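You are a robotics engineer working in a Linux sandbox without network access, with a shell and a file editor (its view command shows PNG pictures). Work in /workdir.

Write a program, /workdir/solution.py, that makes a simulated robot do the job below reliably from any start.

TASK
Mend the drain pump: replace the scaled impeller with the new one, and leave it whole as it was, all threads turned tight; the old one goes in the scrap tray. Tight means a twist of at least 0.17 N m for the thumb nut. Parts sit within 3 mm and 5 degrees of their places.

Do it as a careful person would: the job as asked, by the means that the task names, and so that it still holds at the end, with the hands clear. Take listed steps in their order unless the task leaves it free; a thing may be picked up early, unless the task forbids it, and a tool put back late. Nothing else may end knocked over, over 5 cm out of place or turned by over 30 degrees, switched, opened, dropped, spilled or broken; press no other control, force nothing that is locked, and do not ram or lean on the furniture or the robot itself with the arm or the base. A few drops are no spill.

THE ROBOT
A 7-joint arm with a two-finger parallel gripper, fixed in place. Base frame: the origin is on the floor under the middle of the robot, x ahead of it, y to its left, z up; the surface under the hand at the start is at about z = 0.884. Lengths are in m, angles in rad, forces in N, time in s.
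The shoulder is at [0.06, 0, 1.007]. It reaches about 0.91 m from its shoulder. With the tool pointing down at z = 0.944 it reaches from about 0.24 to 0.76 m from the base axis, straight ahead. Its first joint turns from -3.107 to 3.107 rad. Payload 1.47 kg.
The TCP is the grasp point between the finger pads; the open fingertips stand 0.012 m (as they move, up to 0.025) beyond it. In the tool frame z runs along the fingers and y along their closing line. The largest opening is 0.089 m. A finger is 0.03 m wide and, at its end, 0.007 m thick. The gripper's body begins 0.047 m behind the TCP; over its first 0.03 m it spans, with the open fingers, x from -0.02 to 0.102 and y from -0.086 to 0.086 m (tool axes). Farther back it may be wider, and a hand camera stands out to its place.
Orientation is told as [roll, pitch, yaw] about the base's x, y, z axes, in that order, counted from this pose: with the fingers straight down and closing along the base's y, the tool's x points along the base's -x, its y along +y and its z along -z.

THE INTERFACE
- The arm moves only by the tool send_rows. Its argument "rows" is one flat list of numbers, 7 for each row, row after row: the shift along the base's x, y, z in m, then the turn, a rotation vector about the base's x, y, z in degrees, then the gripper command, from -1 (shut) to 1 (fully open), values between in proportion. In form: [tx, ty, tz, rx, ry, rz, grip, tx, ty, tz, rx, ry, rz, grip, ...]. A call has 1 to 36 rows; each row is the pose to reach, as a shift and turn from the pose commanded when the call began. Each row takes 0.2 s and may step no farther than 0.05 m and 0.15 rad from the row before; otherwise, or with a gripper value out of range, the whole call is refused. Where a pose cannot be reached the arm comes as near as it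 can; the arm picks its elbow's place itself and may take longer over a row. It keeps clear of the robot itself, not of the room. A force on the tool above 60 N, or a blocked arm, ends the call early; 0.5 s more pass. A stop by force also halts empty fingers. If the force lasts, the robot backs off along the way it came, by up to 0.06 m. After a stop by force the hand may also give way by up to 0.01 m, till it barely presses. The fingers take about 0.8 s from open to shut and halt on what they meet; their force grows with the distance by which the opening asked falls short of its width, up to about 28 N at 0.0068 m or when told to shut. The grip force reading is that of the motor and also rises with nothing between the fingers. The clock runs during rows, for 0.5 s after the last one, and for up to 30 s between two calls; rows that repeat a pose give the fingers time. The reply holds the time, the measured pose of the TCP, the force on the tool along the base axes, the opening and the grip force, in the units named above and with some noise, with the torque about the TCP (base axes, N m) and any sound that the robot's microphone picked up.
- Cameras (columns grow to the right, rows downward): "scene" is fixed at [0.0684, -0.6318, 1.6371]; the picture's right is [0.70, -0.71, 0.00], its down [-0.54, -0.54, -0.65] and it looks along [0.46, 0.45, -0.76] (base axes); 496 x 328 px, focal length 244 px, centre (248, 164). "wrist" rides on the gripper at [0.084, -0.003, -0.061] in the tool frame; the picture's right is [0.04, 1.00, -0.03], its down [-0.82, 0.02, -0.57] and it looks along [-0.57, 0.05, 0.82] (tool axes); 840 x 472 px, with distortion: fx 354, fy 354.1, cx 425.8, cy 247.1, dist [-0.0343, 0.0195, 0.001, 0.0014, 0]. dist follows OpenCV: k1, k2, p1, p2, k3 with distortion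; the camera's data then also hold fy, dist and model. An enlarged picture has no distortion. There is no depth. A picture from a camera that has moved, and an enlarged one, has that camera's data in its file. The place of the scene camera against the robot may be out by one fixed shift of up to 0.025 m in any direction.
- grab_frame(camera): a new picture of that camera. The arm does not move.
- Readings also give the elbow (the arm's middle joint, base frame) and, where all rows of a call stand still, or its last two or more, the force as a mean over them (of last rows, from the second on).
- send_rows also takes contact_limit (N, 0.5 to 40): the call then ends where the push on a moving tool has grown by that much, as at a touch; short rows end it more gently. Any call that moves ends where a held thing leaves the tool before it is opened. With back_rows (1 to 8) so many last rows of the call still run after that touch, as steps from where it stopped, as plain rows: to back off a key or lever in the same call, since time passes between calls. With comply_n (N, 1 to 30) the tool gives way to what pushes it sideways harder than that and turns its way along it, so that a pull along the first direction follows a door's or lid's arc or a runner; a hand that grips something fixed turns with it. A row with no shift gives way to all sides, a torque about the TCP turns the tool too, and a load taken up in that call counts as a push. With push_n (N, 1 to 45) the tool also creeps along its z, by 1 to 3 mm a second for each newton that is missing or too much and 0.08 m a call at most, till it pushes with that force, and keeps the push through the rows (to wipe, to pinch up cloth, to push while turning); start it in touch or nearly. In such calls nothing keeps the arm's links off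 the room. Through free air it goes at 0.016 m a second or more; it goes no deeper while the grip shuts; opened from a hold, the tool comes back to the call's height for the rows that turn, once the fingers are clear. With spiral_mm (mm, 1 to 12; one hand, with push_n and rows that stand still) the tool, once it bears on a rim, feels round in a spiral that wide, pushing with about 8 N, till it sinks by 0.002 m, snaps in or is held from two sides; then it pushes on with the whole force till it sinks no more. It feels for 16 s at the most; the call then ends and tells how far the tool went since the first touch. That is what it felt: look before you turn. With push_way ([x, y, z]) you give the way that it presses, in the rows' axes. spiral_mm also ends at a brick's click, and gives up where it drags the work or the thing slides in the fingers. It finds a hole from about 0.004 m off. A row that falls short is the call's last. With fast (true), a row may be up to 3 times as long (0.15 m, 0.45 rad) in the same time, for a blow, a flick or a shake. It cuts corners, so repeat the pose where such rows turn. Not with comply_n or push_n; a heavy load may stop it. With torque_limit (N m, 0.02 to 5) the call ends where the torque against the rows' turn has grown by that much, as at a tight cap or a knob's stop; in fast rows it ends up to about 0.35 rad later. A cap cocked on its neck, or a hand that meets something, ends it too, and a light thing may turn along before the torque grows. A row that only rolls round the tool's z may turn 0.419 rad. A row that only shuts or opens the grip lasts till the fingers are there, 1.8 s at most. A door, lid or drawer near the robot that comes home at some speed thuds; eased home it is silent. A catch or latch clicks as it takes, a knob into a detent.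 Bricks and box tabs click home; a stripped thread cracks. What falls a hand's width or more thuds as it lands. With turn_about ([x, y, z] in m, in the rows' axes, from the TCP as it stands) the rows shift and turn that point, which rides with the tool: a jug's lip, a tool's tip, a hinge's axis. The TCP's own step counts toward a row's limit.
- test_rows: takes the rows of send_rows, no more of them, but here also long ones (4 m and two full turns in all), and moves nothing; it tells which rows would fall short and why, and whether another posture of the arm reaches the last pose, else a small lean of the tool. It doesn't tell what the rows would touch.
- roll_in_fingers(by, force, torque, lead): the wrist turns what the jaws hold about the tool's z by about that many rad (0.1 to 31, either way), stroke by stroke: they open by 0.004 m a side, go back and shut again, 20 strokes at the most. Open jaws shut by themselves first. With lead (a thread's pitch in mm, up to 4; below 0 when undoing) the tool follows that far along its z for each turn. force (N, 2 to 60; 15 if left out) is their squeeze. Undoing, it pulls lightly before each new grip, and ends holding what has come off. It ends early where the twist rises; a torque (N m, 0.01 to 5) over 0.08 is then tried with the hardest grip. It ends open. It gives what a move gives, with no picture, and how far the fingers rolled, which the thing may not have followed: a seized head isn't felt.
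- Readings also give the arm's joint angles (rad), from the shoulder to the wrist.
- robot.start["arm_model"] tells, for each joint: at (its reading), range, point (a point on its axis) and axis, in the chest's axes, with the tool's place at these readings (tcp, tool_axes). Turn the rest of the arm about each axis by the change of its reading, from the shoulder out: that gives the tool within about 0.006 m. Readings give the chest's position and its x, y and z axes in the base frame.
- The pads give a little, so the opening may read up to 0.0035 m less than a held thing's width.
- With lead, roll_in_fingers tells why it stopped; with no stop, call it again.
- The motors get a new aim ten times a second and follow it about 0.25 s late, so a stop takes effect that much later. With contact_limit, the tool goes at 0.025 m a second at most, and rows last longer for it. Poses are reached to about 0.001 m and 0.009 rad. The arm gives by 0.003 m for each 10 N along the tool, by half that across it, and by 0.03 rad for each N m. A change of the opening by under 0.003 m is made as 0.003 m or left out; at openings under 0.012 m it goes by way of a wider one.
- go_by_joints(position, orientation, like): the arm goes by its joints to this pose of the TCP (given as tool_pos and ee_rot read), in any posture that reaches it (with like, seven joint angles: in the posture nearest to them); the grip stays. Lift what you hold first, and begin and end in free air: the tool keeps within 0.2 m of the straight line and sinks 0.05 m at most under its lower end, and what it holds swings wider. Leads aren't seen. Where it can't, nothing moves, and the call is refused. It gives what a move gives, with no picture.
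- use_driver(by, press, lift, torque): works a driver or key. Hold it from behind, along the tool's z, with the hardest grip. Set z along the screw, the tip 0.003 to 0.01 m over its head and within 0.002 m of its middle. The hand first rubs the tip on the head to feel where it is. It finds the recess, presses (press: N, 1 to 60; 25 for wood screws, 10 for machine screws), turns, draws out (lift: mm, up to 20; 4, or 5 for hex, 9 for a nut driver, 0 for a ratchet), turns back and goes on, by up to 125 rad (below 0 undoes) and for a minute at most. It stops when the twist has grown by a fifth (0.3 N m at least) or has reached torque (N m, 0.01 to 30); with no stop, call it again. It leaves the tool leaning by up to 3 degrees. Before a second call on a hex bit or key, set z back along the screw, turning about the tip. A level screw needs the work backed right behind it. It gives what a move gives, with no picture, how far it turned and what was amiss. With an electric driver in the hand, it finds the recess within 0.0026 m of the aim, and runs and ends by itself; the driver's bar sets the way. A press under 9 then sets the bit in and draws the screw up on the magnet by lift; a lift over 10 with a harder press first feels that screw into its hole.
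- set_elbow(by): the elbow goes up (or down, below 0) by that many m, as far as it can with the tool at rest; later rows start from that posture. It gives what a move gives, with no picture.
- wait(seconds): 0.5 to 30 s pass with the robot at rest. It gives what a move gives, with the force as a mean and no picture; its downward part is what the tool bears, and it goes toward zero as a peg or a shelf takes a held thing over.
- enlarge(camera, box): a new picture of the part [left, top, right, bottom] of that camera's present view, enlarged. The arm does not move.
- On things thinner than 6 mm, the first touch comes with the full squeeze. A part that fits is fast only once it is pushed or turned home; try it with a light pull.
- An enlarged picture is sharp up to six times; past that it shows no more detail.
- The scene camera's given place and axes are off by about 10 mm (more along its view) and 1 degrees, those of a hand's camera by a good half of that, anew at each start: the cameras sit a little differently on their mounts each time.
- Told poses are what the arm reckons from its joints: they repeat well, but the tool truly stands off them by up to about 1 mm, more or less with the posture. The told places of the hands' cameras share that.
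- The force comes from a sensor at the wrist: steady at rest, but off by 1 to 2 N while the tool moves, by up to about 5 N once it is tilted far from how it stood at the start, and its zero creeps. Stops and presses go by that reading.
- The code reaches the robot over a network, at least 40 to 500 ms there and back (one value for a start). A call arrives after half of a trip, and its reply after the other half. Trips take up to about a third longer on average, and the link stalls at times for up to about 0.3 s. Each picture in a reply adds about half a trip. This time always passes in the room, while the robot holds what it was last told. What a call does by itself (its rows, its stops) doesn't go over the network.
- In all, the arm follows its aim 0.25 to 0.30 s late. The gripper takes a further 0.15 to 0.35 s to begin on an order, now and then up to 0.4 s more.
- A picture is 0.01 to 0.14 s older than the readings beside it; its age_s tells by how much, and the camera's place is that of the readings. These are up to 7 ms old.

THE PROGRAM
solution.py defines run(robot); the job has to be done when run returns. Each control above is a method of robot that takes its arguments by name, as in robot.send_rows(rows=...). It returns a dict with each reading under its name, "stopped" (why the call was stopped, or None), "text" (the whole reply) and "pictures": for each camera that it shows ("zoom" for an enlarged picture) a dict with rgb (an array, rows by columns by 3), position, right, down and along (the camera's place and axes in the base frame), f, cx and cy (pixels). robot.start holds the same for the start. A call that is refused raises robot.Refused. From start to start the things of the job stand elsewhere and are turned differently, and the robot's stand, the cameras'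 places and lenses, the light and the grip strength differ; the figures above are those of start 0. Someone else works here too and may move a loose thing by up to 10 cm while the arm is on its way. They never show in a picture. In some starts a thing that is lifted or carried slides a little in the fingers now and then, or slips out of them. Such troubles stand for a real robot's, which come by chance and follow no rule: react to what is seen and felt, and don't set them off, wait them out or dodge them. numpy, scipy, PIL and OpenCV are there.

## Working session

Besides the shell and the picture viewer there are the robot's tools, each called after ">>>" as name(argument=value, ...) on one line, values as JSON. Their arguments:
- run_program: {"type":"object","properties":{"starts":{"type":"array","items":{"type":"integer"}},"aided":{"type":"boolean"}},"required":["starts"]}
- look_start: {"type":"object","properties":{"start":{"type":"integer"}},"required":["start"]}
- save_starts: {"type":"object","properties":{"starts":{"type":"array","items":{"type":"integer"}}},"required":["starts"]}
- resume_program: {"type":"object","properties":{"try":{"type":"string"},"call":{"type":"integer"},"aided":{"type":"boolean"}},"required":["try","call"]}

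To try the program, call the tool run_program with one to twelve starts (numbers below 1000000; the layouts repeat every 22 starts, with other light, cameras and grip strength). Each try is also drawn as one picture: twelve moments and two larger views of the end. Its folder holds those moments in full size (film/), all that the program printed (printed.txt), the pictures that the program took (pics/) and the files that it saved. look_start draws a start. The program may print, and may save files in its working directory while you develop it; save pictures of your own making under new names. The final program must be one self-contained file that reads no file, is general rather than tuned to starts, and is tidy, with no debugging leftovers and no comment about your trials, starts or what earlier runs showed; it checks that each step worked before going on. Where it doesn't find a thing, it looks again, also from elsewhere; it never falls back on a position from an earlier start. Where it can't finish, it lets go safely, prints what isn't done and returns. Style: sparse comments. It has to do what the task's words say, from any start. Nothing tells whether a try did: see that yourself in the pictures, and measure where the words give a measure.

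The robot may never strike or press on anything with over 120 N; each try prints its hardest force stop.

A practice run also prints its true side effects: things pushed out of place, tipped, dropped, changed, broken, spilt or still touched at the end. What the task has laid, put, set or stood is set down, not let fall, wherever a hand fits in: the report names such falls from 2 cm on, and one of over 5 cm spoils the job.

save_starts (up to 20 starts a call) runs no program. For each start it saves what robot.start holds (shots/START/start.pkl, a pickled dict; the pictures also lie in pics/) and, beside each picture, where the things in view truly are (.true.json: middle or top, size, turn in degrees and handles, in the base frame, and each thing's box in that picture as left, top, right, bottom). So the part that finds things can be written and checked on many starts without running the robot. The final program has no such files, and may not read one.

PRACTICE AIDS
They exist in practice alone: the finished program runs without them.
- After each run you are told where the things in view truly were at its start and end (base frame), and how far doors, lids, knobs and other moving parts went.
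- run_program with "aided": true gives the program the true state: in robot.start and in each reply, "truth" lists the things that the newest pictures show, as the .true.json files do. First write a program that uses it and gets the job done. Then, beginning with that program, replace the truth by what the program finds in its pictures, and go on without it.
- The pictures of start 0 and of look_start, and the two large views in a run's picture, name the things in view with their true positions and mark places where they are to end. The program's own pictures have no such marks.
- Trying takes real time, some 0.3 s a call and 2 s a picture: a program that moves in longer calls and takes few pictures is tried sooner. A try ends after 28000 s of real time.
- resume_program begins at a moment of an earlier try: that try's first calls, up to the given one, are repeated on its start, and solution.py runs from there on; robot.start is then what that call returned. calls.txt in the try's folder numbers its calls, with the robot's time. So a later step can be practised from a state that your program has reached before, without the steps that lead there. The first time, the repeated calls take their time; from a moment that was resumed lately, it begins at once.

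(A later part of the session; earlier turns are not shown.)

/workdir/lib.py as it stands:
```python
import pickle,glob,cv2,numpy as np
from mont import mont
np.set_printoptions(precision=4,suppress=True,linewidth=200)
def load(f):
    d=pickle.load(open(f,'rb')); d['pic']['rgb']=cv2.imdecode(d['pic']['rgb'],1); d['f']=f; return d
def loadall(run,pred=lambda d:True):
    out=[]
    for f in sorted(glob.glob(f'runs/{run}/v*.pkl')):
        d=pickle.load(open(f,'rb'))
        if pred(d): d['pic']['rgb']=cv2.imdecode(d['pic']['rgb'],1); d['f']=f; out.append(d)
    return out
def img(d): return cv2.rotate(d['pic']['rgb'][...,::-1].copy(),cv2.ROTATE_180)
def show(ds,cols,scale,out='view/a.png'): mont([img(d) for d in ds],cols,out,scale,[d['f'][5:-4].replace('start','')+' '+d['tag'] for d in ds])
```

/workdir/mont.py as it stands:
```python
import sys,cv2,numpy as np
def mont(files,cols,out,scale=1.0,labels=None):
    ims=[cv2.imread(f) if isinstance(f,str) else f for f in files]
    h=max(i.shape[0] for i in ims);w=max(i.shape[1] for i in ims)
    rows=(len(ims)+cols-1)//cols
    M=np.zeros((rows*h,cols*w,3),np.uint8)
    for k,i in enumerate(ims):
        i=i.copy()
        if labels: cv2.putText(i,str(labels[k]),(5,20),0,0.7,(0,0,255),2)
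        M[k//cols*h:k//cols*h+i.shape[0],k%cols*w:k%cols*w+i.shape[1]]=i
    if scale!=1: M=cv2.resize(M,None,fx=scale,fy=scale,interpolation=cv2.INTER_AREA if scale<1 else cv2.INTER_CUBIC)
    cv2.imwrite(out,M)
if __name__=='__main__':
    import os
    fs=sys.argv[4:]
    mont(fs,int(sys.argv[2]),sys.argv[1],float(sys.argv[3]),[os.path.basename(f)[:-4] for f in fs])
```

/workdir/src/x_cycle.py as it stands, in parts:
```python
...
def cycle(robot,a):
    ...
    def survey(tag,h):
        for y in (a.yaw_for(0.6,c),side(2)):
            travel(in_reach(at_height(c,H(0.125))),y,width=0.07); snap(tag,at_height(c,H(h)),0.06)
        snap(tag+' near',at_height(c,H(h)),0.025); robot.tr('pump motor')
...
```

```bash
cd /workdir && sed -i 's/side(2)/side(1)/g; s/a.yaw_for(0.6,c)/a.yaw_for(2.3,c)/' src/x_cycle.py && cat src/a_cam.py src/b1_find.py src/c_arm.py src/dbg.py src/x_cycle.py > solution.py && python3 -c "import solution"
```

```text
(no output)
```

>>> run_program(starts=[0,1,3,9,10,14,17,20], aided=true)

```text
start 0: the program ran to its end; ended at 19 s after 18 calls; force stops 0; side effects: none; picture: runs/009_start0/film.png
truly, at the start (base frame, m): new impeller middle [0.531, -0.337, 0.902], turned 22.0 degrees; pump housing middle [0.411, -0.401, 0.967], turned -128.0 degrees; clamp plate middle [0.432, -0.417, 0.981], turned -128.0 degrees; thumb nut middle [0.455, -0.435, 0.99], turned 60.0 degrees; thumb nut middle [0.431, -0.376, 0.989], turned -128.0 degrees; thumb nut middle [0.391, -0.427, 0.989], turned -128.0 degrees; pump scrap top [0.355, -0.587, 0.897], turned 45.0 degrees
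truly, at the end (base frame, m): new impeller middle [0.531, -0.337, 0.902], turned 22.0 degrees; pump housing middle [0.411, -0.401, 0.967], turned -128.0 degrees; clamp plate middle [0.432, -0.417, 0.981], turned -128.0 degrees; shaft cap middle [0.426, -0.413, 0.968], turned -128.0 degrees; thumb nut middle [0.455, -0.435, 0.99], turned 60.0 degrees; thumb nut middle [0.431, -0.376, 0.989], turned -128.0 degrees; thumb nut middle [0.391, -0.427, 0.989], turned -128.0 degrees; pump scrap top [0.355, -0.587, 0.897], turned 45.0 degrees; pump motor middle [0.426, -0.413, 0.939], turned -128.0 degrees; pump parts board middle [0.445, -0.419, 0.888], turned -135.0 degrees; scrap tray middle [0.355, -0.587, 0.905], turned 45.0 degrees; pump leaflet middle [0.69, -0.551, 1.017], turned -134.0 degrees; dosing cup middle [0.435, -0.679, 0.917], turned -135.0 degrees; lantern battery lid middle [0.774, -0.241, 0.934], turned to -0.0 degrees (shut 0.0, open 85.0); battery tray middle [0.696, -0.12, 0.892], turned -116.0 degrees
truly, parts that move: lantern battery lid turns from 0 (shut) to 85 (open) degrees: -0 at the start, -0 to -0 on the way, -0 at the end; lantern switch turns from 0 (shut) to 60 (open) degrees: -0 at the start, -0 to -0 on the way, -0 at the end
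TROUBLE no touch

start 1: the program ran to its end; ended at 19 s after 18 calls; force stops 0; side effects: none; picture: runs/009_start1/film.png
truly, at the start (base frame, m): new impeller middle [0.458, -0.529, 0.892], turned 20.0 degrees; pump housing middle [0.311, -0.55, 0.957], turned -160.0 degrees; clamp plate middle [0.32, -0.575, 0.97], turned -160.0 degrees; thumb nut middle [0.341, -0.539, 0.979], turned -160.0 degrees; thumb nut middle [0.281, -0.561, 0.979], turned -160.0 degrees; pump scrap top [0.171, -0.707, 0.887], turned 39.0 degrees; rechargeable battery middle [0.573, -0.358, 0.885], turned -151.0 degrees; rechargeable battery middle [0.601, -0.342, 0.885], turned -151.0 degrees; battery tray middle [0.615, -0.334, 0.882], turned -151.0 degrees; pump motor middle [0.317, -0.568, 0.929], turned -160.0 degrees; rechargeable battery middle [0.629, -0.326, 0.885], turned -151.0 degrees; rechargeable battery middle [0.656, -0.311, 0.885], turned -151.0 degrees; pump parts board middle [0.319, -0.589, 0.879], turned -149.0 degrees
truly, at the end (base frame, m): new impeller middle [0.458, -0.529, 0.892], turned 20.0 degrees; pump housing middle [0.311, -0.551, 0.957], turned -160.0 degrees; clamp plate middle [0.32, -0.575, 0.97], turned -160.0 degrees; shaft cap middle [0.317, -0.568, 0.958], turned -160.0 degrees; thumb nut middle [0.33, -0.602, 0.979], turned -20.0 degrees; thumb nut middle [0.341, -0.539, 0.979], turned -160.0 degrees; thumb nut middle [0.281, -0.561, 0.979], turned -160.0 degrees; scaled impeller middle [0.317, -0.568, 0.941], turned -160.0 degrees; pump scrap top [0.171, -0.707, 0.887], turned 39.0 degrees; pump motor middle [0.317, -0.568, 0.929], turned -160.0 degrees; pump parts board middle [0.319, -0.589, 0.879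], turned -149.0 degrees; scrap tray middle [0.171, -0.707, 0.895], turned 39.0 degrees; pump leaflet middle [0.527, -0.766, 1.007], turned -151.0 degrees; dosing cup middle [0.249, -0.84, 0.907], turned -149.0 degrees
TROUBLE no touch

start 3: the program ran to its end; ended at 24 s after 18 calls; force stops 0; side effects: none; picture: runs/009_start3/film.png
truly, at the start (base frame, m): new impeller middle [0.213, 0.554, 0.902], turned 36.0 degrees; pump housing middle [0.34, 0.544, 0.966], turned -53.0 degrees; clamp plate middle [0.36, 0.559, 0.979], turned -53.0 degrees; thumb nut middle [0.383, 0.576, 0.988], turned 92.0 degrees; thumb nut middle [0.321, 0.569, 0.987], turned -53.0 degrees; thumb nut middle [0.358, 0.518, 0.987], turned -53.0 degrees; pump scrap top [0.524, 0.488, 0.896], turned 136.0 degrees; pump motor middle [0.354, 0.555, 0.939], turned -53.0 degrees
truly, at the end (base frame, m): new impeller middle [0.213, 0.554, 0.902], turned 36.0 degrees; pump housing middle [0.34, 0.544, 0.966], turned -53.0 degrees; clamp plate middle [0.36, 0.559, 0.979], turned -53.0 degrees; shaft cap middle [0.354, 0.555, 0.967], turned -53.0 degrees; thumb nut middle [0.383, 0.576, 0.988], turned 92.0 degrees; thumb nut middle [0.321, 0.569, 0.987], turned -53.0 degrees; thumb nut middle [0.358, 0.518, 0.987], turned -53.0 degrees; scaled impeller middle [0.354, 0.555, 0.95], turned -53.0 degrees; pump scrap top [0.524, 0.488, 0.896], turned 136.0 degrees; pump motor middle [0.354, 0.555, 0.939], turned -53.0 degrees; pump parts board middle [0.353, 0.576, 0.888], turned -44.0 degrees; scrap tray middle [0.524, 0.488, 0.905], turned 136.0 degrees; dosing cup middle [0.613, 0.573, 0.916], turned -44.0 degrees; pump leaflet middle [0.477, 0.828,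 1.016], turned -44.0 degrees; laundry soap middle [0.74, 0.455, 0.901], turned -12.0 degrees
truly, parts that move: lantern switch turns from 0 (shut) to 60 (open) degrees: -0 at the start, -0 to -0 on the way, -0 at the end; lantern battery lid turns from 0 (shut) to 85 (open) degrees: -0 at the start, -0 to -0 on the way, -0 at the end
TROUBLE no touch

start 9: the program ran to its end; ended at 857 s after 416 calls; force stops 0; side effects: pump motor was pushed out of place; picture: runs/009_start9/film.png
truly, at the start (base frame, m): new impeller middle [0.669, 0.063, 0.907], turned -98.0 degrees; pump housing middle [0.648, -0.056, 0.975], turned -102.0 degrees; clamp plate middle [0.674, -0.062, 0.989], turned -102.0 degrees; thumb nut middle [0.704, -0.068, 0.998], turned -94.0 degrees; thumb nut middle [0.654, -0.023, 0.999], turned 64.0 degrees; thumb nut middle [0.641, -0.089, 0.998], turned -102.0 degrees; pump scrap top [0.708, -0.273, 0.901], turned -1.0 degrees
truly, at the end (base frame, m): pump housing middle [0.755, -0.051, 0.975], turned 103.0 degrees; clamp plate middle [0.729, -0.058, 0.99], turned 104.0 degrees; thumb nut middle [0.7, -0.065, 1.0], turned 72.0 degrees; thumb nut middle [0.436, 0.015, 0.902], turned -177.0 degrees; thumb nut middle [0.748, -0.018, 0.997], turned 60.0 degrees; scaled impeller middle [0.679, -0.269, 0.911], turned 180.0 degrees; pump scrap top [0.707, -0.274, 0.901], turned -1.0 degrees; pump parts board middle [0.655, -0.076, 0.892], turned -91.0 degrees; pump motor middle [0.737, -0.055, 0.946], turned 104.0 degrees; scrap tray middle [0.707, -0.274, 0.909], turned -1.0 degrees; peg drawer middle [0.507, 0.006, 0.737], slid to 0.0609 (shut 0.0, open 0.4)
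truly, parts that move: peg drawer slides from 0 (shut) to 400 (open) mm: 60.9 at the start, 60.9 to 60.9 on the way, 60.9 at the end; lantern battery lid turns from 0 (shut) to 85 (open) degrees: -0 at the start, -0 to -0 on the way, -0 at the end; battery drawer slides from 0 (shut) to 400 (open) mm: 28.2 at the start, 28.2 to 28.2 on the way, 28.2 at the end; lantern switch turns from 0 (shut) to 60 (open) degrees: -0 at the start, -0 to -0 on the way, -0 at the end
TROUBLE moved nut

start 10: the program ran to its end; ended at 323 s after 170 calls; force stops 1, the hardest at 81 N; side effects: pump motor was pushed out of place; picture: runs/009_start10/film.png
truly, at the start (base frame, m): new impeller middle [0.719, 0.155, 0.901], turned -43.0 degrees; pump housing middle [0.597, 0.051, 0.967], turned -81.0 degrees; clamp plate middle [0.622, 0.055, 0.98], turned -81.0 degrees; thumb nut middle [0.652, 0.06, 0.989], turned -103.0 degrees; thumb nut middle [0.591, 0.083, 0.99], turned 29.0 degrees; thumb nut middle [0.601, 0.019, 0.99], turned 24.0 degrees; pump scrap top [0.706, -0.108, 0.895], turned -81.0 degrees; pump motor middle [0.615, 0.054, 0.939], turned -81.0 degrees; pump parts board middle [0.634, 0.07, 0.887], turned -84.0 degrees; scrap tray middle [0.706, -0.108, 0.904], turned -81.0 degrees
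truly, at the end (base frame, m): new impeller middle [0.719, 0.155, 0.901], turned -43.0 degrees; pump housing middle [0.371, 0.169, 0.912], turned -147.0 degrees; clamp plate middle [0.384, 0.147, 0.926], turned -146.0 degrees; shaft cap middle [0.574, 0.282, 0.951], turned 87.0 degrees; thumb nut middle [0.441, 0.026, 0.896], turned 18.0 degrees; thumb nut middle [0.577, -0.091, 0.905], turned -177.0 degrees; thumb nut middle [0.562, 0.183, 0.906], turned -141.0 degrees; scaled impeller middle [0.555, 0.261, 0.96], turned -152.0 degrees; pump parts board middle [0.634, 0.07, 0.887], turned -84.0 degrees; pump motor middle [0.557, 0.258, 0.949], turned -152.0 degrees; scrap tray middle [0.707, -0.108, 0.904], turned -81.0 degrees; dosing cup middle [0.831, -0.1, 0.915], turned -84.0 degrees; pump leaflet middle [0.904, 0.198, 1.015], turned -89.0 degrees; measuring jug middle [0.955, -0.096, 0.948], turned -11.0 degrees
truly, parts that move: lantern switch turns from 0 (shut) to 60 (open) degrees: -0 at the start, -0 to -0 on the way, -0 at the end; lantern battery lid turns from 0 (shut) to 85 (open) degrees: -0 at the start, -0 to -0 on the way, -0 at the end
TROUBLE lost old

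start 14: the program ran to its end; ended at 149 s after 77 calls; force stops 0; side effects: none; picture: runs/009_start14/film.png
truly, at the start (base frame, m): new impeller middle [0.538, -0.291, 0.901], turned 75.0 degrees; pump housing middle [0.496, -0.4, 0.965], turned -118.0 degrees; clamp plate middle [0.518, -0.412, 0.978], turned -118.0 degrees; thumb nut middle [0.543, -0.425, 0.986], turned 70.0 degrees; thumb nut middle [0.51, -0.373, 0.986], turned 167.0 degrees; thumb nut middle [0.481, -0.428, 0.987], turned -52.0 degrees; pump scrap top [0.444, -0.603, 0.896], turned 52.0 degrees
truly, at the end (base frame, m): new impeller middle [0.538, -0.291, 0.901], turned 75.0 degrees; pump housing middle [0.496, -0.4, 0.965], turned -118.0 degrees; clamp plate middle [0.518, -0.411, 0.978], turned -118.0 degrees; thumb nut middle [0.377, -0.493, 0.902], turned 151.0 degrees; thumb nut middle [0.51, -0.372, 0.986], turned 167.0 degrees; thumb nut middle [0.619, -0.262, 0.905], turned 135.0 degrees; pump scrap top [0.444, -0.603, 0.896], turned 52.0 degrees; pump motor middle [0.512, -0.408, 0.938], turned -118.0 degrees; scrap tray middle [0.444, -0.603, 0.904], turned 52.0 degrees; pump parts board middle [0.533, -0.418, 0.888], turned -133.0 degrees; dosing cup middle [0.532, -0.679, 0.916], turned -133.0 degrees; face flannel middle [0.202, -0.741, 0.886], its own corners [[0.205, -0.598, 0.886], [0.061, -0.732, 0.886], [0.196, -0.878, 0.886], [0.34, -0.743, 0.886]], 100% lying open; measuring jug middle [0.591, -0.762, 0.948], turned 0.0 degrees; laundry soap middle [0.358, -0.868, 0.901], turned 164.0 degrees; pump leaflet middle [0.801, -0.515, 1.016], turned -134.0 degrees
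truly, parts that move: lantern battery lid turns from 0 (shut) to 85 (open) degrees: -0 at the start, -0 to -0 on the way, -0 at the end; lantern switch turns from 0 (shut) to 60 (open) degrees: -0 at the start, -0 to -0 on the way, -0 at the end
TROUBLE lost nut

start 17: the program ran to its end; ended at 757 s after 448 calls; force stops 0; side effects: none; picture: runs/009_start17/film.png
truly, at the start (base frame, m): new impeller middle [0.441, -0.252, 0.892], turned -160.0 degrees; pump housing middle [0.556, -0.24, 0.959], turned -115.0 degrees; clamp plate middle [0.58, -0.251, 0.972], turned -115.0 degrees; thumb nut middle [0.607, -0.263, 0.981], turned 122.0 degrees; thumb nut middle [0.57, -0.21, 0.981], turned -8.0 degrees; thumb nut middle [0.543, -0.269, 0.981], turned -49.0 degrees; pump scrap top [0.486, -0.447, 0.887], turned -22.0 degrees
truly, at the end (base frame, m): pump housing middle [0.556, -0.239, 0.959], turned -116.0 degrees; clamp plate middle [0.58, -0.251, 0.972], turned -116.0 degrees; thumb nut middle [0.607, -0.263, 0.981], turned -140.0 degrees; thumb nut middle [0.57, -0.21, 0.981], turned 32.0 degrees; thumb nut middle [0.542, -0.268, 0.98], turned -47.0 degrees; scaled impeller middle [0.498, -0.43, 0.896], turned -179.0 degrees; pump scrap top [0.487, -0.447, 0.887], turned -22.0 degrees; pump motor middle [0.573, -0.247, 0.93], turned -115.0 degrees; pump parts board middle [0.562, -0.252, 0.878], turned -121.0 degrees; scrap tray middle [0.487, -0.447, 0.895], turned -22.0 degrees; pump leaflet middle [0.855, -0.307, 1.006], turned -121.0 degrees; dosing cup middle [0.615, -0.508, 0.906], turned -121.0 degrees; measuring jug middle [0.63, -0.607, 0.939], turned -16.0 degrees; rechargeable battery middle [0.701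, 0.094, 0.885], turned -137.0 degrees; lantern switch middle [0.828, 0.027, 0.887], turned to -0.0 degrees (shut 0.0, open 60.0); lantern battery lid middle [0.869, 0.005, 0.923], turned to -0.0 degrees (shut 0.0, open 85.0)
truly, parts that move: lantern battery lid turns from 0 (shut) to 85 (open) degrees: -0 at the start, -0 to -0 on the way, -0 at the end; lantern switch turns from 0 (shut) to 60 (open) degrees: -0 at the start, -0 to -0 on the way, -0 at the end

start 20: the program ran to its end; ended at 860 s after 478 calls; force stops 0; side effects: none; picture: runs/009_start20/film.png
truly, at the start (base frame, m): new impeller middle [0.586, -0.347, 0.899], turned 98.0 degrees; pump housing middle [0.499, -0.438, 0.968], turned -134.0 degrees; clamp plate middle [0.518, -0.457, 0.982], turned -134.0 degrees; thumb nut middle [0.54, -0.479, 0.991], turned 28.0 degrees; thumb nut middle [0.522, -0.414, 0.992], turned 138.0 degrees; thumb nut middle [0.475, -0.462, 0.991], turned 39.0 degrees; pump scrap top [0.339, -0.592, 0.894], turned 27.0 degrees
truly, at the end (base frame, m): pump housing middle [0.473, -0.412, 0.968], turned -134.0 degrees; clamp plate middle [0.492, -0.432, 0.983], turned -134.0 degrees; shaft cap middle [0.487, -0.426, 0.97], turned -133.0 degrees; thumb nut middle [0.515, -0.452, 0.993], turned 79.0 degrees; thumb nut middle [0.496, -0.388, 0.993], turned -80.0 degrees; thumb nut middle [0.45, -0.436, 0.991], turned -153.0 degrees; scaled impeller middle [0.334, -0.581, 0.903], turned 122.0 degrees; pump scrap top [0.339, -0.592, 0.894], turned 27.0 degrees; pump motor middle [0.487, -0.425, 0.939], turned -134.0 degrees; pump parts board middle [0.495, -0.454, 0.885], turned -150.0 degrees; scrap tray middle [0.339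, -0.592, 0.902], turned 27.0 degrees; pump leaflet middle [0.7, -0.628, 1.014], turned -150.0 degrees; dosing cup middle [0.42, -0.704, 0.914], turned -150.0 degrees; rechargeable battery middle [0.773, -0.262, 0.892], turned -144.0 degrees; rechargeable battery middle [0.799, -0.243, 0.892], turned -144.0 degrees; battery tray middle [0.812, -0.234, 0.889], turned -144.0 degrees
truly, parts that move: lantern switch turns from 0 (shut) to 60 (open) degrees: -0 at the start, -0 to -0 on the way, -0 at the end; lantern battery lid turns from 0 (shut) to 85 (open) degrees: -0 at the start, -0 to -0 on the way, -0 at the end
```

```bash
cd /workdir; for s in 0 1 3; do grep -v "enlarge\|grab" runs/009_start$s/log.txt | cut -c1-170 | grep -A4 "CAL" | tail -6; done; echo; grep -v "enlarge\|grab" runs/009_start20/log.txt | cut -c1-150 | sed -n 9,50p
```

```text
#11 t12 cycle  {'fast': True} p 426.6 -418.0 1042.9 r -0.002 -0.002 -1.39 F 0.3 0.0 -0.1 Tz 0.00 o 88.7 g0 q 0.5 -2.50
CAL [ 0.0055  0.0099  0.0074  0.0024 -0.0012 -0.0058] 0.273500532253317
#13 t13 cycle  {'fast': True} p 430.1 -377.1 1025.0 r -0.001 -0.002 -2.70 F -0.1 0.1 -0.5 Tz -0.01 o 8.8 g0 q 0.4 -1.19
#14 t16 lower<cycle  {'contact_limit': 3} p 430.5 -376.9 1003.2 r -0.002 -0.002 -2.69 F -0.1 0.1 -0.3 Tz 0.00 o 8.8 g0 q 0.4 -1.19
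TROUBLE no touch
#17 t18    p 430.4 -376.5 1100.4 r -0.002 -0.002 -2.69 M -0.1 0.2 0.1 Tz 0.00 o 8.8 g0 q 0.4 -1.19
#11 t12 cycle  {'fast': True} p 316.3 -572.2 1032.2 r 0.000 -0.002 -1.68 F 0.3 0.2 0.1 Tz 0.00 o 88.8 g0 q 0.6 -2.44
CAL [ 0.0071  0.0047  0.0051  0.0114 -0.0108  0.0008] 0.46669461274883933
#13 t14 cycle  {'fast': True} p 281.3 -561.2 1012.5 r -0.002 0.002 -2.99 F 0.3 -0.2 0.0 Tz 0.00 o 8.7 g0 q 0.5 -1.22
#14 t17 lower<cycle  {'contact_limit': 3} p 281.3 -561.1 992.2 r 0.000 0.002 -2.99 F 0.6 0.0 1.9 Tz 0.00 o 8.7 g0 q 0.5 -1.22
TROUBLE no touch
#17 t19    p 280.8 -558.8 1100.3 r 0.003 0.000 -2.99 M 0.0 0.5 0.8 Tz 0.00 o 8.7 g0 q 0.4 -1.25
#11 t16 cycle  {'fast': True} p 357.8 556.7 1042.6 r -0.002 -0.002 0.55 F 0.0 0.1 -0.3 Tz 0.00 o 88.7 g0 q 0.7 -2.42
CAL [ 0.0018  0.0021  0.0026 -0.0117  0.0009 -0.0106] 0.4697209720793836
#13 t18 cycle  {'fast': True} p 358.1 518.3 1024.4 r 0.001 0.000 -0.77 F -0.2 0.0 -0.5 Tz 0.01 o 7.5 g0 q 0.6 -1.18
#14 t21 lower<cycle  {'contact_limit': 3} p 358.1 517.8 1002.9 r -0.002 0.002 -0.77 F -0.2 -0.1 -0.1 Tz 0.01 o 7.5 g0 q 0.6 -1.18
TROUBLE no touch
#17 t24    p 357.6 517.9 1100.2 r -0.002 0.000 -0.77 M -0.1 -0.5 0.5 Tz 0.00 o 7.5 g0 q 0.6 -1.20

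#11 t13 cycle  {'fast': True} p 511.9 -454.5 1033.7 r -0.002 -0.002 -1.32 F 0.2 0.1 0.2 Tz 0.00 o 88.9 g0 q 0.8 -2.41
CAL [-0.0006 -0.0006 -0.0013  0.0022 -0.0087  0.0066] 0.5650291906144624
#13 t15 cycle  {'fast': True} p 522.0 -413.5 1018.3 r -0.004 -0.004 -2.63 F -0.2 -0.1 0.2 Tz 0.00 o 8.1 g0 q 0.6 -1.08
#14 t18 lower<cycle  {'contact_limit': 3} p 521.5 -414.0 1007.1 r 0.000 -0.002 -2.63 F -0.1 0.1 0.6 Tz 0.01 o 8.1 g0 q 0.6 -1.07 stopped in row 9: the
#15 t19 cycle   p 521.6 -414.1 1007.1 r 0.000 -0.002 -2.63 M -0.1 -0.3 2.1 Tz 0.00 o 8.1 g0 q 0.6 -1.07
CAL [-0.0006 -0.0004 -0.0015  0.0022 -0.0087  0.0066] 0.5647433718046458
SCALE 1.052796140375525 0.8906685510572246 [0.89, 0.909] [1.0061 1.0062 1.0071]
#16 t20 travel<cycle   p 521.5 -414.3 1021.7 r 0.000 -0.002 -2.63 F 0.0 -0.1 0.1 Tz 0.00 o 8.1 g0 q 0.6 -1.08
#17 t22 travel<cycle  {'fast': True} p 471.9 -411.8 1022.4 r -0.002 0.002 2.37 M -0.1 0.0 -0.1 Tz 0.00 o 34.1 g0 q 0.4 0.07
#19 t26 lower<cycle  {'contact_limit': 4} p 471.3 -412.1 945.2 r -0.002 0.002 2.37 F 0.0 0.1 0.4 Tz 0.00 o 34.1 g0 q 0.4 0.09
#20 t28 cycle   p 471.3 -412.1 945.5 r -0.002 0.002 2.37 M -0.1 0.2 0.6 Tz -0.24 o 28.1 g28 q 0.4 0.09
#21 t29 cycle   p 471.3 -412.0 945.5 r -0.002 0.002 2.37 M 0.3 -0.2 -1.5 Tz -0.19 o 28.1 g28 q 0.4 0.09
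#22 t31 cycle   p 464.9 -404.7 945.3 r -0.002 0.005 2.37 F 2.6 -2.5 -3.7 Tz -0.06 o 28.1 g27 q 0.4 0.09
#23 t32 cycle   p 455.7 -396.1 945.6 r -0.002 0.005 2.37 F 3.0 -2.5 -3.5 Tz -0.07 o 28.1 g28 q 0.4 0.08
#24 t34 cycle   p 446.1 -386.4 945.4 r -0.002 0.005 2.37 F 2.7 -2.1 -3.7 Tz 0.01 o 28.1 g28 q 0.4 0.07
#25 t35 cycle   p 446.0 -386.3 945.4 r -0.002 0.002 2.37 M -0.1 0.1 0.3 Tz 0.23 o 28.1 g27 q 0.4 0.07
#26 t36 cycle   p 446.0 -386.3 945.5 r -0.002 0.002 2.37 M -0.0 0.2 0.2 Tz 0.00 o 33.5 g0 q 0.4 0.07
#27 t38 cycle   p 446.3 -385.9 1032.3 r -0.002 0.002 2.37 F 0.0 -0.3 0.0 Tz 0.00 o 33.5 g0 q 0.4 0.05
#28 t38 travel<cycle   p 446.2 -386.5 1037.1 r -0.002 0.002 2.37 F 0.0 -0.2 0.3 Tz -0.01 o 33.5 g0 q 0.4 0.05
#29 t40 travel<cycle  {'fast': True} p 486.5 -425.8 1036.3 r 0.002 0.002 1.06 M -0.1 0.0 0.3 Tz -0.01 o 88.4 g0 q 0.2 1.36
SLID [-0.0261  0.026  -0.    ] [-0.0253  0.0257  0.    ] -0.013595637082494338
SPOT [ 0.3791 -0.2439  0.8907] 0.03441841221744109
#31 t43 travel<cycle  {'fast': True} p 450.0 -436.6 1014.0 r 0.004 0.002 -0.40 F -0.3 -0.4 0.4 Tz 0.00 o 31.2 g0 q 0.0 2.71
#32 t44 lower<cycle  {'contact_limit': 4} p 449.3 -437.5 1002.3 r 0.004 0.002 -0.40 F -0.1 0.2 -0.1 Tz 0.00 o 31.2 g0 q 0.0 2.71
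#33 t46 stroke<cycle  {'fast': True} p 449.5 -437.4 1002.4 r 0.004 0.002 -0.40 F -0.1 0.1 0.0 Tz 0.00 o 31.2 g0 q 0.0 2.71
#34 t47 stroke<cycle   p 449.6 -436.9 1002.3 r 0.005 0.002 -0.40 M -0.0 0.8 0.1 Tz 0.01 o 24.7 g28 q 0.0 2.71
#35 t50 stroke<cycle  {'fast': True} p 449.9 -436.8 1003.0 r 0.004 0.000 -1.29 F -0.4 0.3 2.9 Tz -0.01 o 24.7 g28 q 0.8 -2.49
#36 t55 stroke<cycle  {'fast': True} p 450.4 -436.8 1001.8 r 0.002 -0.002 -0.41 F 0.1 -0.2 0.4 Tz 0.00 o 30.7 g0 q -0.0 2.70
#37 t56 stroke<cycle   p 450.0 -437.1 1001.9 r 0.002 -0.002 -0.40 M 0.2 -0.2 0.2 Tz -0.01 o 25.2 g28 q -0.0 2.70
#38 t60 stroke<cycle  {'fast': True} p 450.0 -437.3 1002.6 r 0.002 -0.002 -1.28 F 0.3 0.5 0.0 Tz -0.02 o 25.2 g28 q 0.8 -2.49
#39 t65 stroke<cycle  {'fast': True} p 449.6 -437.0 1001.9 r 0.002 0.000 -0.40 F 0.3 -0.1 -0.1 Tz 0.00 o 31.2 g0 q 0.0 2.71
#40 t66 stroke<cycle   p 449.7 -436.9 1001.9 r 0.002 0.000 -0.40 M 0.0 -0.4 0.0 Tz -0.01 o 25.5 g28 q 0.0 2.71
#41 t70 stroke<cycle  {'fast': True} p 449.8 -436.6 1002.5 r 0.002 0.000 -1.28 F 0.1 0.3 0.3 Tz -0.02 o 25.5 g28 q 0.8 -2.49
#42 t74 stroke<cycle  {'fast': True} p 449.7 -437.4 1001.6 r 0.004 0.000 -0.40 F 0.3 -0.2 0.7 Tz 0.00 o 30.7 g0 q 0.0 2.70
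#43 t76 stroke<cycle   p 449.9 -437.0 1001.6 r 0.004 0.000 -0.40 M 0.2 -0.6 0.5 Tz 0.00 o 25.5 g28 q 0.0 2.70
#44 t79 stroke<cycle  {'fast': True} p 449.8 -436.8 1002.1 r 0.004 0.000 -1.29 F -0.4 0.5 -0.1 Tz -0.01 o 25.5 g28 q 0.8 -2.49
#45 t84 stroke<cycle  {'fast': True} p 449.7 -436.8 1001.9 r 0.000 0.000 -0.41 F -0.4 -0.4 0.5 Tz 0.00 o 31.2 g0 q 0.0 2.72
#46 t85 stroke<cycle   p 449.9 -436.9 1002.3 r 0.002 0.000 -0.40 M 0.2 0.8 0.7 Tz 0.00 o 25.5 g28 q 0.0 2.71
#47 t89 stroke<cycle  {'fast': True} p 449.8 -436.9 1003.0 r 0.002 -0.002 -1.28 F 0.4 0.5 2.7 Tz -0.01 o 25.5 g28 q 0.8 -2.50
#48 t90 cycle   p 449.8 -437.0 1003.0 r 0.000 0.000 -1.28 M 0.9 -0.1 -2.8 Tz 0.02 o 25.5 g28 q 0.8 -2.50
#49 t92 cycle   p 449.8 -436.9 1003.0 r 0.000 -0.002 -1.28 F -0.5 0.5 3.4 Tz 0.02 o 25.5 g28 q 0.8 -2.49
#50 t96 stroke<cycle  {'fast': True} p 450.0 -437.4 1001.1 r 0.002 -0.004 -0.40 F -0.3 -0.2 0.3 Tz -0.01 o 30.7 g0 q 0.0 2.71
```

```bash
cd /workdir && cat > lg.sh <<'E'
#!/bin/bash
# lg.sh run from to [exclude]
awk -v a=$2 -v b=$3 '/^#/{n=substr($1,2)+0} n>=a&&n<=b' runs/$1/log.txt | grep -v "enlarge\|grab_fr\|${4:-zzzz}" | sed "s/<cycle//; s/ cycle / /; s/{'fast': True}/f/; s/'contact_limit': /cl/; s/'torque_limit': /tl/; s/'push_n': /push/; s/ r [-0-9.]* [-0-9.]* / y/; s/ q [-0-9.]* [-0-9.]*//; s/stopped in row \([0-9]*\): the \(force\|torque\|twist\).*/STOP\1/; s/  */ /g" | cut -c1-${W:-150}
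E
chmod +x lg.sh; grep -n "gripped unit\|picked new\|picked nut" runs/009_start20/log.txt; ./lg.sh 009_start20 140 290 "travel\|park\|pick"
```

```text
166:#151 enlarge snap<take gripped unit
254:#228 enlarge snap<pick picked new
323:#287 enlarge snap<pick picked nut
398:#359 enlarge snap<pick picked nut
461:#419 enlarge snap<pick picked nut
 TRUTH pump motor [0.488, -0.425, 0.939] y-134 t0;
#148 t309 take p 487.5 -425.5 1009.6 y1.31 M -0.2 -0.3 0.3 Tz 0.01 o 37.7 g0
#149 t311 lower<take {cl4} p 486.9 -425.9 993.6 y1.31 F -0.2 -0.3 0.4 Tz 0.01 o 37.7 g0
#150 t313 take p 486.9 -425.9 993.7 y1.31 M -0.3 -0.1 0.6 Tz 0.01 o 27.3 g28
#152 t314 take p 486.9 -425.9 993.9 y1.31 M -0.1 -0.2 -1.4 Tz 0.01 o 27.3 g28
#153 t316 take p 487.4 -425.8 995.8 y1.31 M -0.2 -0.3 -1.7 Tz 0.01 o 27.3 g28
#154 t317 take p 487.0 -425.8 997.4 y1.31 M 0.1 -0.2 -1.9 Tz 0.01 o 27.3 g28
#155 t318 take p 487.2 -425.9 998.4 y1.31 M 0.1 -0.2 -1.9 Tz 0.01 o 27.3 g28
#156 t320 take p 487.4 -425.8 999.6 y1.31 M -0.0 -0.4 -2.0 Tz 0.00 o 27.3 g28
 TRUTH pump motor [0.488, -0.425, 0.939] y-134 t0;
#158 t323 take p 487.2 -425.5 1050.0 y1.31 M -0.1 -0.2 -2.0 Tz 0.00 o 27.3 g28
DROP unit -9.2
 TRUTH pump motor [0.488, -0.425, 0.939] y-134 t0;
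#173 t342 take p 487.3 -426.0 980.8 y1.31 M 0.1 -0.4 0.1 Tz 0.01 o 24.4 g0
#174 t344 lower<take {cl4} p 486.7 -425.9 964.7 y1.31 F 0.2 -0.1 0.4 Tz 0.01 o 24.4 g0
#175 t346 take p 486.8 -426.0 964.7 y1.31 M 0.4 -0.4 0.3 Tz -0.01 o 13.5 g28
#177 t347 take p 486.9 -426.0 964.7 y1.31 M 0.6 -0.3 -1.7 Tz -0.01 o 13.5 g28
#178 t349 take p 487.2 -426.5 968.2 y1.31 M 0.0 -0.1 -2.1 Tz 0.00 o 13.5 g28 heard: pop
#179 t350 take p 487.3 -426.2 968.7 y1.31 M 0.0 -0.1 0.1 Tz 0.00 o 13.5 g28
#180 t351 take p 487.1 -426.2 970.9 y1.31 M 0.1 -0.2 0.4 Tz 0.01 o 13.5 g28
#181 t352 take p 487.4 -426.3 972.1 y1.31 M 0.2 -0.2 0.2 Tz 0.00 o 13.5 g28
 TRUTH pump motor [0.487, -0.425, 0.939] y-134 t0;
#183 t355 take p 487.4 -426.0 998.6 y1.31 M -0.2 -0.4 0.1 Tz 0.00 o 13.5 g28
SPOT [ 0.2371 -0.3759 0.8907] 0.03225245121601804
DROP cap -9.2
 TRUTH pump motor [0.487, -0.425, 0.939] y-134 t0;
#198 t376 take p 486.5 -426.0 971.8 y1.31 M 0.1 -0.3 -0.1 Tz 0.00 o 23.9 g0
#199 t377 lower<take {cl4} p 486.8 -425.9 956.2 y1.31 F -0.2 -0.4 0.5 Tz 0.01 o 23.9 g0
#200 t379 take p 486.9 -425.8 956.3 y1.31 M -0.1 -0.3 0.5 Tz 0.01 o 13.5 g28
#202 t381 take p 486.8 -425.8 958.2 y1.31 M -0.0 -0.4 -0.1 Tz 0.01 o 13.5 g27
#203 t382 take p 486.7 -425.7 959.2 y1.31 M 0.0 -0.4 -0.1 Tz 0.00 o 13.5 g28
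#204 t384 take p 486.8 -425.8 961.4 y1.31 M 0.2 -0.5 -0.1 Tz 0.00 o 13.5 g28
#205 t385 take p 486.8 -425.7 962.3 y1.31 M 0.1 -0.4 -0.0 Tz 0.00 o 13.5 g28
#206 t386 take p 487.0 -425.8 964.2 y1.31 M 0.2 -0.2 0.0 Tz 0.00 o 13.5 g28
 TRUTH pump motor [0.487, -0.425, 0.939] y-134 t0;
#208 t389 take p 486.8 -425.9 1009.9 y1.31 M -0.2 -0.3 -0.1 Tz 0.00 o 13.5 g28
DROP old -2.2
 TRUTH new impeller [0.586, -0.347, 0.899] y98 t0;
HUB [0. 0.0022 0.0059]
#232 t420 fit p 486.9 -426.3 992.8 y1.31 F -0.1 -0.6 0.2 Tz 0.01 o 13.3 g28
#234 t425 lower<fit {cl3} p 487.0 -426.4 956.2 y1.31 F 0.0 -0.4 2.9 Tz 0.01 o 13.3 g28
FIT new -0.2
#235 t428 fit {push5} p 487.3 -426.7 956.2 y1.31 M -0.1 -0.1 4.8 Tz 0.00 o 13.3 g28
FIT new -0.2
#236 t430 fit p 487.1 -426.7 956.2 y1.31 M -0.2 -0.3 0.6 Tz 0.01 o 23.9 g0
#237 t431 fit p 487.2 -425.5 978.8 y1.31 F -0.1 -0.2 0.1 Tz 0.01 o 23.9 g0
 TRUTH new impeller [0.487, -0.425, 0.951] y-88 t0; pump housing [0.389, -0.227, 0.912] y150 t0; clamp plate [0.375, -0.25, 0.926] y151 t0; pump motor
#250 t447 fit p 487.0 -426.1 981.9 y1.31 F 0.0 0.0 -0.1 Tz 0.01 o 13.5 g28
#252 t450 lower<fit {cl3} p 487.3 -425.9 965.4 y1.31 F -0.1 -0.2 0.6 Tz 0.01 o 13.5 g28 STOP10
FIT cap 0.6
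#253 t454 fit {push12} p 487.5 -425.9 965.1 y1.31 M -3.8 2.5 11.1 Tz 0.01 o 13.5 g28
FIT cap 0.3
#254 t455 fit p 487.3 -426.0 965.3 y1.31 M -0.1 -0.3 0.6 Tz 0.01 o 23.7 g0
#255 t456 fit p 487.1 -426.5 982.4 y1.31 F -0.1 -0.1 0.1 Tz 0.00 o 23.7 g0
 TRUTH new impeller [0.487, -0.425, 0.951] y-88 t0; pump housing [0.389, -0.227, 0.912] y150 t0; clamp plate [0.375, -0.25, 0.926] y151 t0; shaft cap 
#268 t472 fit p 486.9 -426.0 1016.7 y1.30 F 0.2 -0.1 -1.8 Tz 0.01 o 27.3 g28
#270 t476 lower<fit {cl3} p 486.8 -426.1 993.4 y1.30 F 0.1 -0.2 -0.9 Tz 0.01 o 27.3 g28 STOP13
FIT unit 0.0
#271 t479 fit {push8} p 487.1 -426.2 993.4 y1.30 M -0.9 0.3 5.5 Tz 0.02 o 27.3 g28
FIT unit 0.0
#272 t481 fit p 487.0 -426.2 993.5 y1.30 M 0.0 -0.2 0.2 Tz 0.00 o 38.5 g0
#273 t482 fit p 487.1 -426.2 1012.9 y1.30 F -0.1 -0.6 0.1 Tz 0.00 o 38.5 g0
 TRUTH new impeller [0.487, -0.425, 0.951] y-88 t0; pump housing [0.474, -0.412, 0.968] y-135 t0; clamp plate [0.493, -0.432, 0.982] y-134 t0; pump mo
 TRUTH pump motor [0.487, -0.425, 0.939] y-134 t0;
```

```bash
cd /workdir && ./lg.sh 009_start20 290 352 "travel\|park\|pick\|o 3[01].. g0" | sed 's/ o 2.*g2.//' ; echo ....;  ./lg.sh 009_start20 362 480 "travel\|park\|pick\|o 3[01].. g0\|stroke p.* M" | sed 's/ o 2.*g2.//; s/ p [-0-9.]* [-0-9.]*//' | awk '/y-?[0-9.]+ M/ && !/stroke/ {printf "%s ", $NF; next} {print}'
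```

```text
#291 t502 p 449.2 -436.9 1010.9 y-1.38 F 0.1 -0.4 -0.2 Tz 0.00
#292 t504 lower {cl2} p 449.8 -436.4 1003.1 y-1.38 F 0.2 0.1 0.3 Tz 0.01 STOP6
NUT 1.3
#293 t508 f p 450.3 -437.1 1002.4 y-0.31 F 1.2 2.3 2.1 Tz 0.02
#295 t514 stroke p 450.0 -437.6 1001.7 y-1.38 M -0.1 -0.3 0.3 Tz 0.01
#296 t517 stroke f p 450.4 -437.4 1001.2 y-0.30 F 0.8 2.2 0.4 Tz 0.02
#299 t523 stroke p 449.9 -437.4 1001.9 y-1.39 M 0.5 -0.4 0.6 Tz 0.01
#300 t527 stroke f p 450.1 -437.2 1001.3 y-0.30 F 0.7 2.3 0.3 Tz 0.01
#302 t532 stroke p 449.8 -437.8 1001.9 y-1.39 M 0.6 -0.2 0.5 Tz 0.01
#303 t536 stroke f p 450.4 -437.3 1001.1 y-0.30 F 1.4 1.8 0.3 Tz 0.02
#306 t542 stroke p 449.8 -438.2 1002.1 y-1.38 M -0.1 -0.4 0.4 Tz 0.01
#307 t550 stroke {tl0.08} p 450.6 -437.5 1001.6 y0.59 F 4.1 0.3 0.4 Tz 0.03
#309 t556 stroke p 449.9 -437.4 1002.0 y-1.39 M -0.2 -0.2 0.4 Tz 0.01
#310 t564 stroke {tl0.08} p 449.0 -437.9 1001.5 y0.59 F -0.3 -3.4 0.5 Tz -0.01
#312 t570 stroke p 449.5 -438.0 1001.6 y-1.38 M -0.1 -0.1 0.3 Tz 0.00
#313 t577 stroke {tl0.08} p 449.6 -437.7 1001.0 y0.60 F 0.4 -0.4 0.2 Tz -0.01
#315 t583 stroke p 449.4 -437.8 1001.5 y-1.39 M -0.4 -0.1 0.4 Tz 0.01
#316 t591 stroke {tl0.08} p 449.5 -437.7 1001.0 y0.60 F 0.0 -0.3 0.5 Tz 0.02
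#318 t596 stroke p 449.5 -437.6 1002.0 y-1.39 M -0.4 -0.3 0.4 Tz -0.01
#319 t603 stroke {tl0.08} p 449.5 -437.7 1001.7 y2.70 F 0.1 0.1 0.3 Tz -0.03 STOP20
 TRUTH pump motor [0.487, -0.427, 0.939] y-134 t0;
#321 t605 p 449.5 -437.7 1001.7 y2.70 M 0.1 0.2 0.3 Tz -0.02
#323 t608 stroke p 450.0 -437.3 1001.9 y-2.98 M -0.1 -0.5 0.6 Tz 0.01
#324 t608 stroke p 450.0 -437.3 1001.9 y-3.00 F 0.0 -0.7 0.5 Tz 0.04
#325 t610 p 450.0 -437.4 1001.9 y-3.04 M 0.1 0.0 0.4 Tz 0.03
#326 t611 p 450.0 -437.4 1001.9 y-3.08 M -0.1 -0.1 0.5 Tz 0.03
#327 t612 p 450.0 -437.4 1001.9 y-3.12 M -0.0 -0.4 0.3 Tz 0.03
#328 t614 p 450.0 -437.4 1001.9 y3.12 M -0.1 -0.1 0.5 Tz 0.03
#329 t615 p 450.0 -437.5 1001.9 y3.08 M 0.1 0.1 0.5 Tz 0.03
#330 t616 p 450.0 -437.5 1001.9 y3.04 M 0.1 0.3 0.2 Tz 0.03
#331 t618 p 450.0 -437.5 1001.9 y3.00 M -0.1 -0.1 0.4 Tz 0.03
#332 t619 p 450.0 -437.6 1001.9 y2.96 M -0.1 -0.2 0.4 Tz 0.03
#333 t620 p 449.9 -437.5 1001.9 y2.92 M 2.2 -2.3 0.1 Tz 0.03
#334 t622 p 449.9 -437.5 1001.9 y2.88 M 0.1 -0.6 0.3 Tz 0.03
#335 t623 p 449.9 -437.6 1001.9 y2.84 M -0.1 -0.5 0.3 Tz 0.03
#336 t624 p 449.9 -437.6 1001.9 y2.80 M 0.0 -0.1 0.1 Tz 0.02
#337 t626 p 449.9 -437.6 1001.9 y2.76 M 0.2 -0.1 0.2 Tz 0.03
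#338 t627 p 449.8 -437.6 1001.9 y2.72 M 0.3 -0.0 0.3 Tz 0.04
#339 t628 p 449.8 -437.7 1001.9 y2.69 M -0.1 -0.4 0.3 Tz 0.04
#340 t629 p 449.8 -437.7 1001.9 y2.64 M -0.2 -0.5 0.7 Tz 0.05
#341 t631 p 449.8 -437.7 1001.9 y2.60 M -0.2 -0.2 0.3 Tz 0.03
#342 t632 p 449.8 -437.7 1001.8 y2.56 M 0.0 -0.4 0.4 Tz 0.04
#343 t633 p 449.8 -437.8 1001.8 y2.52 M 0.3 -0.1 0.2 Tz 0.04
#344 t635 p 449.8 -437.8 1001.8 y2.48 M 0.2 0.0 0.5 Tz 0.04
#345 t636 p 449.7 -437.8 1001.8 y2.44 M -0.3 -1.7 0.1 Tz 0.04
#346 t637 p 449.7 -437.8 1001.8 y2.40 M -0.8 -1.2 0.3 Tz 0.04
#347 t639 p 449.7 -437.8 1001.8 y2.36 M -0.9 -2.5 0.2 Tz 0.05
#348 t640 p 449.7 -437.8 1001.8 y2.32 M -0.7 -2.6 0.5 Tz 0.05
#349 t641 p 449.7 -437.8 1001.8 y2.28 M -0.8 -2.7 0.5 Tz 0.04
 TRUTH pump motor [0.486, -0.427, 0.939] y-134 t0;
....
#363 t660 1011.4 y-1.33 F 0.1 -0.1 -0.4 Tz 0.01
#364 t662 lower {cl2} 1001.9 y-1.33 F -0.3 0.3 0.3 Tz 0.01 STOP6
NUT 0.1
#365 t665 f 1001.1 y-0.24 F -1.1 -1.4 -1.9 Tz -0.01
#367 t671 stroke 1001.8 y-1.32 M -0.7 -0.1 0.6 Tz 0.02
#368 t674 stroke f 1001.2 y-0.24 F -0.8 -2.8 0.5 Tz 0.02
#371 t681 stroke 1001.6 y-1.32 M -0.2 -0.6 0.4 Tz 0.03
#372 t684 stroke f 1000.8 y-0.24 F -0.6 -0.4 0.4 Tz 0.01
#374 t690 stroke 1003.2 y-1.32 M 0.7 0.0 0.6 Tz 0.01
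#375 t694 stroke f 1002.5 y-0.24 F 0.0 0.1 0.4 Tz 0.04
#378 t701 stroke 1001.9 y-1.32 M 0.3 -0.1 0.6 Tz 0.01
#379 t709 stroke {tl0.08} 1001.6 y2.26 F 0.7 0.0 0.5 Tz -0.06 STOP24
 TRUTH pump motor [0.487, -0.426, 0.939] y-134 t0;
-0.02 #383 t713 stroke 1001.9 y-2.92 M 0.0 0.0 0.4 Tz 0.03
#384 t714 stroke 1001.9 y-2.94 F -0.1 -0.3 0.1 Tz 0.10
0.04 0.03 0.05 0.05 0.04 0.04 0.05 0.05 0.05 0.05 0.05 0.05 0.04 0.05 0.05 0.05 0.05 0.07 0.07 0.06 0.05 0.00 0.01 0.04 0.06  TRUTH pump motor [0.487, -0.426, 0.939] y-134 t0;
#423 t765 1011.5 y-1.27 F 0.1 -0.2 -0.3 Tz 0.01
#424 t766 lower {cl2} 1007.6 y-1.27 F 0.1 -0.2 0.4 Tz 0.01 STOP5
NUT 5.8
-0.00 NUT -0.3
#426 t774 f 1001.0 y-0.18 F -0.7 -2.5 -2.4 Tz -0.01
#428 t780 stroke 1002.3 y-1.26 M -0.9 -0.1 0.5 Tz 0.01
#429 t784 stroke f 1001.6 y-0.19 F -3.9 0.0 0.9 Tz 0.03
#432 t790 stroke 1001.8 y-1.27 M -1.4 0.1 0.8 Tz 0.01
#433 t793 stroke f 1001.1 y-0.19 F -3.4 -0.3 0.4 Tz 0.03
#435 t798 stroke 1001.8 y-1.27 M -1.3 0.1 0.6 Tz 0.00
#436 t802 stroke f 1001.0 y-0.19 F -2.3 -2.4 0.3 Tz 0.03
#439 t808 stroke 1001.4 y-1.27 M -0.9 -0.5 0.2 Tz 0.02
#440 t813 stroke {tl0.08} 1001.2 y-3.01 F -0.4 -1.1 0.4 Tz -0.04 STOP16
 TRUTH pump motor [0.487, -0.426, 0.939] y-134 t0;
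-0.01 #444 t818 stroke 1001.6 y-2.86 M 0.4 -0.4 0.6 Tz 0.01
#445 t819 stroke 1001.6 y-2.88 F 0.3 -0.6 0.5 Tz 0.04
0.03 0.03 0.03 0.04 0.03 0.04 0.03 0.00 0.07 0.05 0.04 0.03 0.04 0.03 0.03 0.03 0.03 0.04 0.03 0.04 0.03 0.04 0.04 0.03 0.04  TRUTH pump motor [0.487, -0.425, 0.939] y-134 t0;
 TRUTH pump motor [0.487, -0.425, 0.939] y-134 t0;
```

```bash
cd /workdir && python3 -c "
from lib import *
ds=loadall('009_start20',lambda d:140<d['pic']['n']<284 and 'dist' not in d['pic'] and d['tag'].split()[0] not in ('raised','low','gripped'))
show(ds,6,0.37)
"
```

```text
(no output)
```

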